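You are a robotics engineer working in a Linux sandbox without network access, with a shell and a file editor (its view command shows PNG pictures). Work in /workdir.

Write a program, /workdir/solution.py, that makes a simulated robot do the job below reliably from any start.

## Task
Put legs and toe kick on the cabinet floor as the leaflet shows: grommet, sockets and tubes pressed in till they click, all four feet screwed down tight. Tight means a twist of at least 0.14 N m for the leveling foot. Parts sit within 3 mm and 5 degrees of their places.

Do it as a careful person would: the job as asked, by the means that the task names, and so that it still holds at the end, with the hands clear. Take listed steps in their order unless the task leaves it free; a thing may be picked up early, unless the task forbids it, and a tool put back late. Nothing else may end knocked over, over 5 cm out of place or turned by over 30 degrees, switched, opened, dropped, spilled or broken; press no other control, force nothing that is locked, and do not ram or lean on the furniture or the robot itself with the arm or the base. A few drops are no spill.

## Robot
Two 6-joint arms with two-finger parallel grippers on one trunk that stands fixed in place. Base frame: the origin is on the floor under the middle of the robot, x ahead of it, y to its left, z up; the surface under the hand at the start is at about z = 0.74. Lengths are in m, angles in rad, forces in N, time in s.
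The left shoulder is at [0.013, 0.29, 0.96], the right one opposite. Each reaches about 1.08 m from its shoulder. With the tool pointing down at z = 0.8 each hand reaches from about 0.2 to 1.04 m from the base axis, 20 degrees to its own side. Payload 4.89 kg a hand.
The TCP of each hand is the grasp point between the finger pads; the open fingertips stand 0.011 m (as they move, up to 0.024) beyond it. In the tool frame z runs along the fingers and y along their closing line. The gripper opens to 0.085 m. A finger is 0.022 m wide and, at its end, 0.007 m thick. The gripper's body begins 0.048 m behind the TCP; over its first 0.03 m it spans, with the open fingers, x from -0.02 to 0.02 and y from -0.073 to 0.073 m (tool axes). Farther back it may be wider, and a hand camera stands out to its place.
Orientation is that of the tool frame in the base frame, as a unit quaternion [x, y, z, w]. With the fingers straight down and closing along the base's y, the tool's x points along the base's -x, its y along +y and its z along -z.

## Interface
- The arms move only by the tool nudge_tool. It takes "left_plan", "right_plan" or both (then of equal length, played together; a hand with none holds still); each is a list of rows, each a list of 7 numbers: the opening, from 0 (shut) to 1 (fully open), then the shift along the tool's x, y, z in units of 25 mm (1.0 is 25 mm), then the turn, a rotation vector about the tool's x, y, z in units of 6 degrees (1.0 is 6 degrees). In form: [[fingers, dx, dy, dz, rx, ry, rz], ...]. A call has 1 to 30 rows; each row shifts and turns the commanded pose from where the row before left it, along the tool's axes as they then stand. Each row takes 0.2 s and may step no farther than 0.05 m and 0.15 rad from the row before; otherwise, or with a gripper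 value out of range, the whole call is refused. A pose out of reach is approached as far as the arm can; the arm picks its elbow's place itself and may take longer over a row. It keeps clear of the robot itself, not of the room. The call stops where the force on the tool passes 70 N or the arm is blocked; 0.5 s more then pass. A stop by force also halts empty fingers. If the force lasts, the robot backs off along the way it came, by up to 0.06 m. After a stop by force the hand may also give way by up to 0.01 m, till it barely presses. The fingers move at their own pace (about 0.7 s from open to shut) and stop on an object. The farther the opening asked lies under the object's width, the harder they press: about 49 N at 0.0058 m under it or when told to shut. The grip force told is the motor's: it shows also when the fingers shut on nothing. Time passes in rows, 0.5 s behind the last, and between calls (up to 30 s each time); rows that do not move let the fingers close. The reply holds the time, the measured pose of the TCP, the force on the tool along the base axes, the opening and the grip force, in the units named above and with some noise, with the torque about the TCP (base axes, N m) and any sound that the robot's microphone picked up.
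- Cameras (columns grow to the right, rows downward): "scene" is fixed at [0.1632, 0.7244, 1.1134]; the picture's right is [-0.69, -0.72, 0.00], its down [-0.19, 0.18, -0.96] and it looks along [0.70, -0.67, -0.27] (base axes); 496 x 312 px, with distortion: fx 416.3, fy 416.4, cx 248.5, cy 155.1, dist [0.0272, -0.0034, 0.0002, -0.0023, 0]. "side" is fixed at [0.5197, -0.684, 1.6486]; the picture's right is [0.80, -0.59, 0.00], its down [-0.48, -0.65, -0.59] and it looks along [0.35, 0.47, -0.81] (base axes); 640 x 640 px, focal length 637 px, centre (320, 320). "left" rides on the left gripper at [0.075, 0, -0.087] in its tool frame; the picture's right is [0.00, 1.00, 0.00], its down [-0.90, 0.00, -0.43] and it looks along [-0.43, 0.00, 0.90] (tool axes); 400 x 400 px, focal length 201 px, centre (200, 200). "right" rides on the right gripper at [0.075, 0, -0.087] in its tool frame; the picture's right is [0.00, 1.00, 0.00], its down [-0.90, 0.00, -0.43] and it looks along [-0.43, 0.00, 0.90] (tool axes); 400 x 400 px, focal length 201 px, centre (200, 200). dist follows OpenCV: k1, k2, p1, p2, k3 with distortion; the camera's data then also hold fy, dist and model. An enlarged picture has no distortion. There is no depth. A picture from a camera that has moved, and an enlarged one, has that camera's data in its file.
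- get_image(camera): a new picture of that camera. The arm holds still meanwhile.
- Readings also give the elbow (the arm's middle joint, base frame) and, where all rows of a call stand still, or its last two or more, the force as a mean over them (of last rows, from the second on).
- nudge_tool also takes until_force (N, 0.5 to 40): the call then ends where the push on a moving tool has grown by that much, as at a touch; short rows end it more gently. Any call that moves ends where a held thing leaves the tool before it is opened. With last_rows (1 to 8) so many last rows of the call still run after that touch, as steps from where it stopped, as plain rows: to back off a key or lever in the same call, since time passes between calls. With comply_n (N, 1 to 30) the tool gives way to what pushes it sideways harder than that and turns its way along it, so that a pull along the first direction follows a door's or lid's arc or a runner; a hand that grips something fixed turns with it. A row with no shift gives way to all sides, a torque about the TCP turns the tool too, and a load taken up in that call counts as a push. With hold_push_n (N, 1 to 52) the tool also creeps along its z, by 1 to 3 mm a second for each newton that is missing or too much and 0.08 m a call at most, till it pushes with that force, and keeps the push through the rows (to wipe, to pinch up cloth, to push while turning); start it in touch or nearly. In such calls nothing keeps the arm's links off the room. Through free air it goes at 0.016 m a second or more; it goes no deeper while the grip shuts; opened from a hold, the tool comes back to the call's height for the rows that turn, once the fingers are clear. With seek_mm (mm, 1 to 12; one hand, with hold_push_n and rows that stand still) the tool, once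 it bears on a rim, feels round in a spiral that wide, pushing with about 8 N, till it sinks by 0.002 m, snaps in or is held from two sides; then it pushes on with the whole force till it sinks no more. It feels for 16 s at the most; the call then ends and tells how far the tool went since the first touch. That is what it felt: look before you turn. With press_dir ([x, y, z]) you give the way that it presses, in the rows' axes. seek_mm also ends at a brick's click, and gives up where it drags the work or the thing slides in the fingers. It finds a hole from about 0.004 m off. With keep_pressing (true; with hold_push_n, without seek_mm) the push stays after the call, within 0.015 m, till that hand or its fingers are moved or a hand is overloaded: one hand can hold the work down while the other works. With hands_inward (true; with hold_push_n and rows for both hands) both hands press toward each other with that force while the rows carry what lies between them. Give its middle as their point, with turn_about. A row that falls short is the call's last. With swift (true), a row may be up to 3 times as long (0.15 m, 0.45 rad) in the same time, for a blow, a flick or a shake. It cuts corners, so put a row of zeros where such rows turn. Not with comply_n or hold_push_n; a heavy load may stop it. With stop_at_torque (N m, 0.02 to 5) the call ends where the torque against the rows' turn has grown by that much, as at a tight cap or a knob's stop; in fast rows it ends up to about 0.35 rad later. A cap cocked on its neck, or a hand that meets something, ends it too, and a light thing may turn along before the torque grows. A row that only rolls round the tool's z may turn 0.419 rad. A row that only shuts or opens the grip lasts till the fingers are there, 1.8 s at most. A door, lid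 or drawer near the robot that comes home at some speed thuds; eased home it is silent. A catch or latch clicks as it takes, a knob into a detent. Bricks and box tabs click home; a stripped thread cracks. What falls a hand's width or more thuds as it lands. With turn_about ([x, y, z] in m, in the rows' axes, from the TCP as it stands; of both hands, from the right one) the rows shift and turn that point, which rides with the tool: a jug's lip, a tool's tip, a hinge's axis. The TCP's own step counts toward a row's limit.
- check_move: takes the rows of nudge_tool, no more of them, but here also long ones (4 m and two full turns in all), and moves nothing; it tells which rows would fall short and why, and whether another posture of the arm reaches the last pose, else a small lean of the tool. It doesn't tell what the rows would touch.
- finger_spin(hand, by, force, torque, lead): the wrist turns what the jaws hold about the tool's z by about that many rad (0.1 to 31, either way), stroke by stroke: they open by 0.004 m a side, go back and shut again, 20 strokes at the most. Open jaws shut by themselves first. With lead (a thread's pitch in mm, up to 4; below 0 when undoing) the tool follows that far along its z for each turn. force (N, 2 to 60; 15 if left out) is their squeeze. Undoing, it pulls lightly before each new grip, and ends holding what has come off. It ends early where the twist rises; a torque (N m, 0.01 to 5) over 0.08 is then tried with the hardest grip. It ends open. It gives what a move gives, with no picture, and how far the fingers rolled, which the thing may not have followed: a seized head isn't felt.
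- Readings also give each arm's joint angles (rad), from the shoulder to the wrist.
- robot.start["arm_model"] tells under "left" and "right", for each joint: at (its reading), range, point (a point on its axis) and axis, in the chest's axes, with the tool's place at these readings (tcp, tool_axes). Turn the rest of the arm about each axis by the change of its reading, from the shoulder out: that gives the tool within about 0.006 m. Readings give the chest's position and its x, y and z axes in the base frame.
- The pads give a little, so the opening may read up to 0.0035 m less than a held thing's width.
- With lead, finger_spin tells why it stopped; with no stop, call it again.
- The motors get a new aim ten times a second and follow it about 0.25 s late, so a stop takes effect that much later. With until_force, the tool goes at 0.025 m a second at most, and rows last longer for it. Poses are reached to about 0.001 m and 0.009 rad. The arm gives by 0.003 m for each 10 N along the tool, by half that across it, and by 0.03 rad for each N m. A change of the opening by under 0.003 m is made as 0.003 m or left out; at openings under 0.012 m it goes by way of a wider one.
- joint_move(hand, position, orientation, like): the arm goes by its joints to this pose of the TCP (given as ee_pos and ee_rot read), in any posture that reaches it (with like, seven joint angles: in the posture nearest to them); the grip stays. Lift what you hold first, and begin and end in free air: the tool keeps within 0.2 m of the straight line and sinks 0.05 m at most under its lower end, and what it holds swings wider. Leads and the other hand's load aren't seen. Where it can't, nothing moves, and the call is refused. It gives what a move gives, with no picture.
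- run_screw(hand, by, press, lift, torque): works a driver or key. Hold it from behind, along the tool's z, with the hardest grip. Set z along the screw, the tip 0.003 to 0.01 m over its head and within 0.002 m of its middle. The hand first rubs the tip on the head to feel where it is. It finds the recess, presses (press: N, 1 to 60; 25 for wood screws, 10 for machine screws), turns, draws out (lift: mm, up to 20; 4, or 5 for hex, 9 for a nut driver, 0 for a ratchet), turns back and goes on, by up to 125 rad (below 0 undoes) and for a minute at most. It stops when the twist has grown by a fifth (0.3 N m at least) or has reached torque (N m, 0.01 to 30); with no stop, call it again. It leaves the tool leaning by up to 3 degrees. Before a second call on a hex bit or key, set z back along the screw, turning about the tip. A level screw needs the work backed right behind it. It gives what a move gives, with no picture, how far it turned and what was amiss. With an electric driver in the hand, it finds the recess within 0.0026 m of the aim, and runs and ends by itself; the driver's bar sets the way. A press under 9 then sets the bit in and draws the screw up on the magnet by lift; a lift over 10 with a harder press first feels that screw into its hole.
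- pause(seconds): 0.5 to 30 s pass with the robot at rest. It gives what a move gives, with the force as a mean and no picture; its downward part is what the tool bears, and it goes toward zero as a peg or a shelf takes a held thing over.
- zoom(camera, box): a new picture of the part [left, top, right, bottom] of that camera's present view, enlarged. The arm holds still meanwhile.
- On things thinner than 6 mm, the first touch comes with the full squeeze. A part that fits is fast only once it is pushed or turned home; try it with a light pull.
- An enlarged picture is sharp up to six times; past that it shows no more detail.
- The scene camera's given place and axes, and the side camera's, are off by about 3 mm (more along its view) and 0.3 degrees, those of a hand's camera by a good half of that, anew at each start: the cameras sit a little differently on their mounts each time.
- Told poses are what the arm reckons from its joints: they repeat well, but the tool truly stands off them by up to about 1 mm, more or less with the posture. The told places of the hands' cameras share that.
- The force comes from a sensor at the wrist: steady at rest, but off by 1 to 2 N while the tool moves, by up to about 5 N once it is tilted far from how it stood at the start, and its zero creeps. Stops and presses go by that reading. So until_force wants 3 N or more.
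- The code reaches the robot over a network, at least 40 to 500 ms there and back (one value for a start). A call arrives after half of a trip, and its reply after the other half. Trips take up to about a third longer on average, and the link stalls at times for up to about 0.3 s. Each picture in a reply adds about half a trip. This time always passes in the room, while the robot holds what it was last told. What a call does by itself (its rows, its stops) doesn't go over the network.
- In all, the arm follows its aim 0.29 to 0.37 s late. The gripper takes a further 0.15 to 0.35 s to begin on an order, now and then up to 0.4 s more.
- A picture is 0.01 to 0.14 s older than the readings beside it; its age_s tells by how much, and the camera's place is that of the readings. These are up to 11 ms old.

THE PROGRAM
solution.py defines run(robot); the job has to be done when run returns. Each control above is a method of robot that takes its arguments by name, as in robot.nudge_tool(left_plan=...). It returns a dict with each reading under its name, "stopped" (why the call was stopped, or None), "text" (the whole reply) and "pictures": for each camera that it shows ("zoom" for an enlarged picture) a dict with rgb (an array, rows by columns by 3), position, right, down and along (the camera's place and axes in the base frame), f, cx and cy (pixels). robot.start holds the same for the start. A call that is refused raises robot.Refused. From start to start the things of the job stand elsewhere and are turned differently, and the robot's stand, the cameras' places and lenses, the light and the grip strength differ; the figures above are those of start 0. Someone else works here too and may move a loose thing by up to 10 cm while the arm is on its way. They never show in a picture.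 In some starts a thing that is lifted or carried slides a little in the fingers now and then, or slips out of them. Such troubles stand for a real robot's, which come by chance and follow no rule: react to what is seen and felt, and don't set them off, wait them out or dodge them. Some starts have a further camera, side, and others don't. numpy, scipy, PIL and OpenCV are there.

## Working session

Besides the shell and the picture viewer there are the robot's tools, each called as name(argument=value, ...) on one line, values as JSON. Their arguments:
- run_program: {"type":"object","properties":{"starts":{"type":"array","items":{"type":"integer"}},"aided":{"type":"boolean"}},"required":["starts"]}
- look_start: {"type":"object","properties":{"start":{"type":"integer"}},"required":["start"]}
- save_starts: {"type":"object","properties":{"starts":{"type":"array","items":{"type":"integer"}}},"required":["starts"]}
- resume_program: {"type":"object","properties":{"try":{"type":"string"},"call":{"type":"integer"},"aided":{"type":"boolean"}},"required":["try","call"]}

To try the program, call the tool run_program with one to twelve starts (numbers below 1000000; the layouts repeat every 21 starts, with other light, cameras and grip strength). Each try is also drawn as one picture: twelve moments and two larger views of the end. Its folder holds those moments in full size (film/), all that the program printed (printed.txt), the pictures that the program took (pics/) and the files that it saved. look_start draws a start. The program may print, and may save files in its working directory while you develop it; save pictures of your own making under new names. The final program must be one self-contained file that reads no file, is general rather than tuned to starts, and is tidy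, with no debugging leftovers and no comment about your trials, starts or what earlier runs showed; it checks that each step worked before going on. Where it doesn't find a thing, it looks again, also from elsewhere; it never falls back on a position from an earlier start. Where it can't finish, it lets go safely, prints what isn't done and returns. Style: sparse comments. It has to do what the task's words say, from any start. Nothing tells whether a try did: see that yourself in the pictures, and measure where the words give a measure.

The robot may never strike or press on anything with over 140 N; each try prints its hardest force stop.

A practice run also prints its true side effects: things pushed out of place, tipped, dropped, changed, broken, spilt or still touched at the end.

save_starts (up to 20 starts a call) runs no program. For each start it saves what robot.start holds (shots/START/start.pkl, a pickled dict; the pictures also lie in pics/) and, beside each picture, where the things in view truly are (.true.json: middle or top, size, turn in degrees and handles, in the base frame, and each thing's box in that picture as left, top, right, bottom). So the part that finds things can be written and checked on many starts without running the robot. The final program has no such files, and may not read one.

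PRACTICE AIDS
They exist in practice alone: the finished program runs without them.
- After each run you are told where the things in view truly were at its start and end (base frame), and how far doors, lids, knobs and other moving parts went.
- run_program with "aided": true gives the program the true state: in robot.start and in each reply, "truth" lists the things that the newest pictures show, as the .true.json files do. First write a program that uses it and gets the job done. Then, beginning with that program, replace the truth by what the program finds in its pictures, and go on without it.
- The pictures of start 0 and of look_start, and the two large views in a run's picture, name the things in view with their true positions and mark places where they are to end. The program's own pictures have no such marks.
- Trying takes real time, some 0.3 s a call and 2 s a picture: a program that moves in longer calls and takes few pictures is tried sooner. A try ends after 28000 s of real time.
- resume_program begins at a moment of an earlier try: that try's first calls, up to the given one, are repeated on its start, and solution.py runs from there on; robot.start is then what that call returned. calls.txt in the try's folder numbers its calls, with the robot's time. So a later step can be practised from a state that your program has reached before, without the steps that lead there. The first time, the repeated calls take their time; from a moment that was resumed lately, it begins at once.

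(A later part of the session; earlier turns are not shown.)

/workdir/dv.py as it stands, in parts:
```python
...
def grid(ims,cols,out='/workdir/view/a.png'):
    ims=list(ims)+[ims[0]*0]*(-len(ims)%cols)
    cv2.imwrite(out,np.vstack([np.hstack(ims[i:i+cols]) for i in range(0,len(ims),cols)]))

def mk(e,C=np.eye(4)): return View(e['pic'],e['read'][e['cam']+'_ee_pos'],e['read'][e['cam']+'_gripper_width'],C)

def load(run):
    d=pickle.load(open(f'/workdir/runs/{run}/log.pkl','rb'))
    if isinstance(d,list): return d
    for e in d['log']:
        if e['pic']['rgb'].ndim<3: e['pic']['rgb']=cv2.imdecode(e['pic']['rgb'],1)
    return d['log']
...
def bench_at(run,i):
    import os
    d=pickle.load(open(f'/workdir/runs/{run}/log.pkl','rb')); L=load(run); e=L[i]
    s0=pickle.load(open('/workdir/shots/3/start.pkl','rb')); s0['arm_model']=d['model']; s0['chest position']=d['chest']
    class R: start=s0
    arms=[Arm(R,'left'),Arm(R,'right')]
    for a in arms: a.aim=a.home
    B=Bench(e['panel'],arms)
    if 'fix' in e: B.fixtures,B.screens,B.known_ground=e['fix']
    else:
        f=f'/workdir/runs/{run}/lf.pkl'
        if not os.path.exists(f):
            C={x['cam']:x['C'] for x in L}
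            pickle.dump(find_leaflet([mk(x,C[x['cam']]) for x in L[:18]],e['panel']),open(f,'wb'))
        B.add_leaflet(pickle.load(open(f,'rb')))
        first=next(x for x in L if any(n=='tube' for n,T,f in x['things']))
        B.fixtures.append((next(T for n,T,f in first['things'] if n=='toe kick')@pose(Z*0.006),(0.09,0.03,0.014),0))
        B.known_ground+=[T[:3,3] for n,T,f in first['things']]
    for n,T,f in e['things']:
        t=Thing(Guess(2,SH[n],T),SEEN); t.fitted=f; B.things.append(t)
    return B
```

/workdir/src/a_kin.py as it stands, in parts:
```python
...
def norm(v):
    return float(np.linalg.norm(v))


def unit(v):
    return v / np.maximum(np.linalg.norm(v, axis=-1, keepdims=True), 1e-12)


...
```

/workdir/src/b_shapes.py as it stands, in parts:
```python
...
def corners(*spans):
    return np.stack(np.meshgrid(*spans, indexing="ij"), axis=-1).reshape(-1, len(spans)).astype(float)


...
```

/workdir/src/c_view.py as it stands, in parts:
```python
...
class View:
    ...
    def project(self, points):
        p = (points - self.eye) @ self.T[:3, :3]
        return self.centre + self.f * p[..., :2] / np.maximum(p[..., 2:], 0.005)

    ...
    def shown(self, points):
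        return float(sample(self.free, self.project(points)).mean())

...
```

```bash
cd /workdir && cat > t21.py <<'E'
# the closest logged views of a point after call n
from dv import *
import sys
ims=[]
for a in sys.argv[1:]:
    run,n,p,R=a.split(':'); L=load(run); p=np.array([float(x) for x in p.split(',')]); R=float(R); n=[int(x) for x in n.split('-')]; c=[]
    for i,e in enumerate(L):
        eye=np.array(e['pic']['position'])
        if n[0]<=e['n']<=n[1] and unit(p-eye)@np.array(e['pic']['along'])>0.8: c.append((norm(p-eye),i,eye))
    pick=[]
    for d,i,eye in sorted(c,key=lambda x:x[0]):
        if len(pick)<4 and all(norm(eye-x)>0.08 for x in pick):
            e=L[i]; v=mk(e,e['C'])
            if v.shown(p+corners(*[(-.02,.02)]*3))<0.8: continue
            pick.append(eye); u=v.project(p); r=int(R*v.f/norm(p-v.eye))
            im=np.clip(255*(v.rgb/255)**0.7,0,255).astype(np.uint8)[:,:,::-1]
            im=cv2.resize(cv2.getRectSubPix(im,(2*r,2*r),tuple(map(float,u))),(300,300),interpolation=cv2.INTER_CUBIC)
            cv2.putText(im,f'{run[9:]}:{i} #{e["n"]}',(3,14),0,0.5,(255,0,255),1); ims.append(im)
    ims+=[ims[0]*0]*(4-len(pick))
grid(ims,4)
E
python3 t21.py 014_start0:1226-1800:0.819,0.2,0.766:0.11 014_start2:802-1400:0.911,0.18,0.767:0.11 014_start8:474-525:0.784,0.33,0.775:0.2 014_start18:312-480:0.83,-0.08,0.77:0.14; grep -E '= examine' runs/014_start18/trace.txt | sed -n '8,13p' | cut -c1-150; grep -B8 -A3 '70 N' runs/014_start2/trace.txt | cut -c1-170
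```

```text
[ 626.1 #326] = examine foot [ 0.5796 -0.0248  0.7647] est 76 m1.25 tr0 TRUE  d=[ 70.4 224.8  -6.7] yaw=-103.0 tilt=0
[ 653.9 #342] = examine foot [0.5806 0.1188 0.7647] est 76 m1.03 tr0 TRUE  d=[69.4 81.2 -6.7] yaw=-103.0 tilt=0
[ 797.0 #423] = examine socket [0.8188 0.0384 0.7775] est 0 m1.87 tr2 TRUE  d=[ 0.2  5.6 10.5] yaw=60.0 tilt=0
[ 883.6 #470]   = examine socket [0.8201 0.0388 0.7775] est 0 m1.86 tr2 TRUE  d=[-1.1  5.2 10.5] yaw=60.0 tilt=0
[ 919.3 #485] = examine socket [ 1.0184 -0.2598  0.7595] est 0 m1.93 tr2 TRUE  d=[ 0.6  0.8 -0.5] yaw=-95.0 tilt=0
[1045.8 #555] = examine socket [0.8263 0.0314 0.7775] est 0 m1.78 tr2 TRUE  d=[-1.3  5.6 10.5] yaw=64.0 tilt=0
```

View /workdir/view/a.png

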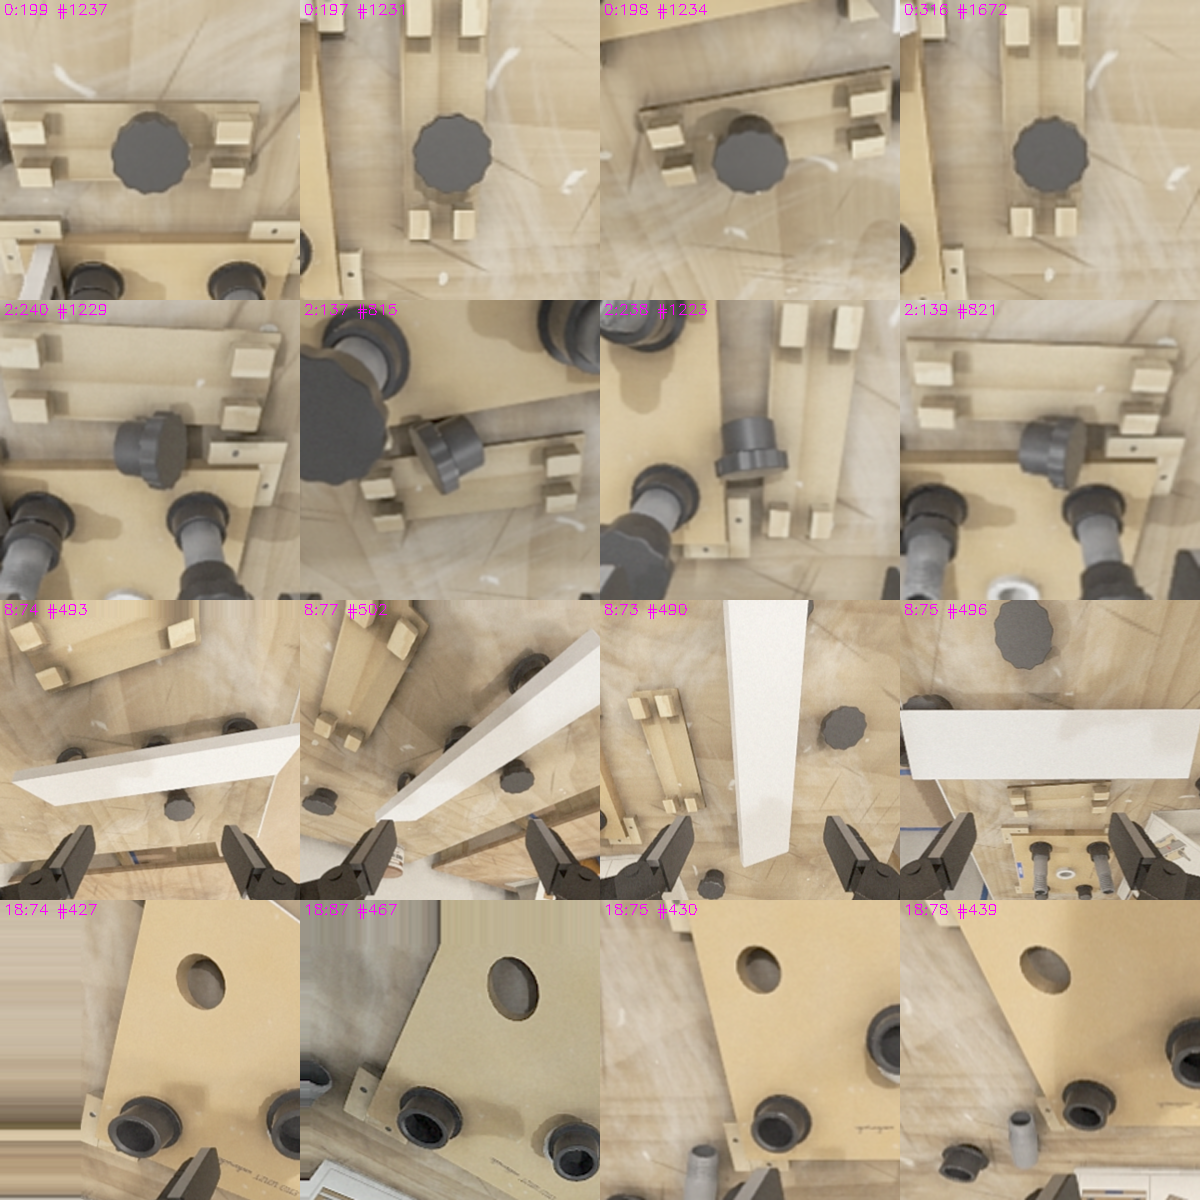

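```bash
cd /workdir && grep -n -E 'stopped' runs/014_start2/trace.txt | grep -v 'changed by\|torque grew' | cut -c1-260; grep -n 'force stop\|107' runs/014_start2/calls.txt | head -5 | cut -c1-300; echo; sed -n '/#356\]/,/#422\]/p' runs/014_start0/trace.txt | grep -v 'LOOK' | cut -c1-150 | sed 's/stopped in row.*/STOP/; s/M \[.*\] w/w/' | awk 'NR<14 || /lower_in|LOWER|PRESS|!!|FAKE/ || NR>62' | head -60
```

```text
466:[ 725.1 #319]   . r 3 o=0  [0.8253, -0.1135, 0.7873] F [-2.7, -1.7, 3.4] M [0.11, -0.12, -0.03] w 0.04 39.1 HEARD snap stopped in row 3 (right hand): the force on the tool passed its limit at 107 N (the readings are from after th
617:[ 931.2 #426]   . r 11 o=0  [0.7684, -0.2963, 0.8162] F [0.2, -0.7, -0.3] M [0.13, 0.04, -0.01] w 0.0 34.8  stopped in row 11 (right hand): the held thing left the tool; the commanded pose is now the measured one
107:107 232.6 s nudge_tool
490:490 1070.3 s nudge_tool
491:491 1072.1 s nudge_tool
492:492 1073.3 s pause
493:493 1073.5 s zoom

[ 737.0 #356]     . r 2 o=0  [0.7557, 0.0568, 0.8369] F [1.2, -2.3, 9.6] w 0.0295 48.9  
[ 738.1 #357]     . r 1 o=0  [0.7556, 0.0568, 0.8368] F [1.8, -1.8, 9.5] w 0.0295 48.4  
[ 739.1 #358]     . r 1 o=0  [0.7552, 0.0564, 0.8368] F [2.2, -2.1, 5.2] w 0.0295 48.3  
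[ 740.4 #359]     . r 5 o=0 {'until_force': 9} [0.7547, 0.0563, 0.8365] F [1.5, -2.4, 4.1] w 0.0295 49.0  STOP
[ 741.8 #360]     . r 3 o=0  [0.7544, 0.0564, 0.8363] F [0.7, -4.1, 12.0] w 0.0295 49.0  
[ 742.8 #361]     . r 1 o=0  [0.7543, 0.0562, 0.8362] F [0.3, -1.4, 11.1] w 0.0295 48.9  
[ 743.8 #362]     . r 1 o=0  [0.7545, 0.0563, 0.8364] F [1.9, -0.3, 6.7] w 0.0295 48.7  
[ 743.8 #362]   = lower_in False off [-2.2 -1.4 17.4]
[ 745.2 #363]   . r 3 o=0  [0.757, 0.0581, 0.8528] F [2.9, -1.1, 1.8] w 0.0295 49.1  
[ 745.2 #363]   LOWER_IN put [0.7644 0.0622 0.819 ]
[ 746.4 #364]     . r 2 o=0  [0.7648, 0.0623, 0.8526] F [2.2, -1.1, 2.3] w 0.0295 49.2  
[ 747.5 #365]     . r 1 o=0  [0.7647, 0.0624, 0.8526] F [2.4, -1.1, 2.2] w 0.0295 49.1  
[ 749.1 #366]     . r 8 o=0 {'until_force': 5} [0.765, 0.0622, 0.84] F [2.7, -0.8, 2.9] w 0.0295 48.8  STOP
[ 762.7 #378]   = lower_in False off [-0.   0.4 20.9]
[ 763.9 #379]   LOWER_IN put [0.7541 0.0562 0.819 ]
[ 778.4 #391]   = lower_in True off [-2.3 -1.4 11.4]
[ 798.2 #404]   PRESS_HOME 
[ 813.0 #413]     . r 3 o=15  [0.7643, 0.0621, 0.8793] F [19.0, 7.9, 49.4] w 0.0 16.0  
[ 814.4 #414]     . r 3 o=15  [0.7648, 0.062, 0.8779] F [18.5, 7.6, 57.2] w 0.0147 1.6  
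[ 815.6 #415]     . r 2 o=15  [0.7648, 0.0619, 0.8778] F [18.0, 7.5, 63.9] w 0.0147 1.6  
[ 817.8 #416]     . r 7 o=15  [0.7653, 0.0615, 0.8784] F [21.4, 6.4, 18.4] w 0.0132 0.0  
[ 819.1 #417]     . r 2 o=15  [0.7642, 0.0598, 0.88] F [18.4, 3.1, 11.7] w 0.0132 0.1  
[ 820.8 #418]     . r 1 o=15  [0.7607, 0.0593, 0.8812] F [7.8, -0.1, 6.9] w 0.0125 2.1  
[ 821.8 #419]     . r 1 o=15  [0.7608, 0.0594, 0.8813] F [7.3, -0.2, 5.4] w 0.0125 1.2  
[ 823.7 #420]     . r 2 o=15  [0.7584, 0.0587, 0.9055] F [2.9, -1.0, 2.1] w 0.0152 0.1  
[ 823.7 #420]     !! Trouble the tube did not click
[ 823.7 #420]   !! Trouble the tube did not click
[ 823.7 #420] BACK_OFF 
[ 826.4 #421]   . r 6 o=15 {'until_force': 15} [0.7268, 0.0409, 0.9347] F [2.4, -0.6, 2.5] w 0.0152 0.0  
[ 826.4 #421] PLAN 
[ 826.4 #421] = plan left tube at [0.77  0.065 0.807] tr1 cost 2.0 lean 0>0 open 0.05 gc 0.0 to [0.7697 0.0653 0.7629] final=True
[ 826.4 #421] EXAMINE tube [0.7697 0.0653 0.8069] est 0 m2.13 tr1 TRUE  d=[-5.7 -3.3 10.1] yaw=-137.0 tilt=7
[ 835.1 #422]   . r 18 o=15  [0.5791, -0.4998, 1.0289] F [0.9, 0.6, 1.0] w 0.0152 0.1  
```

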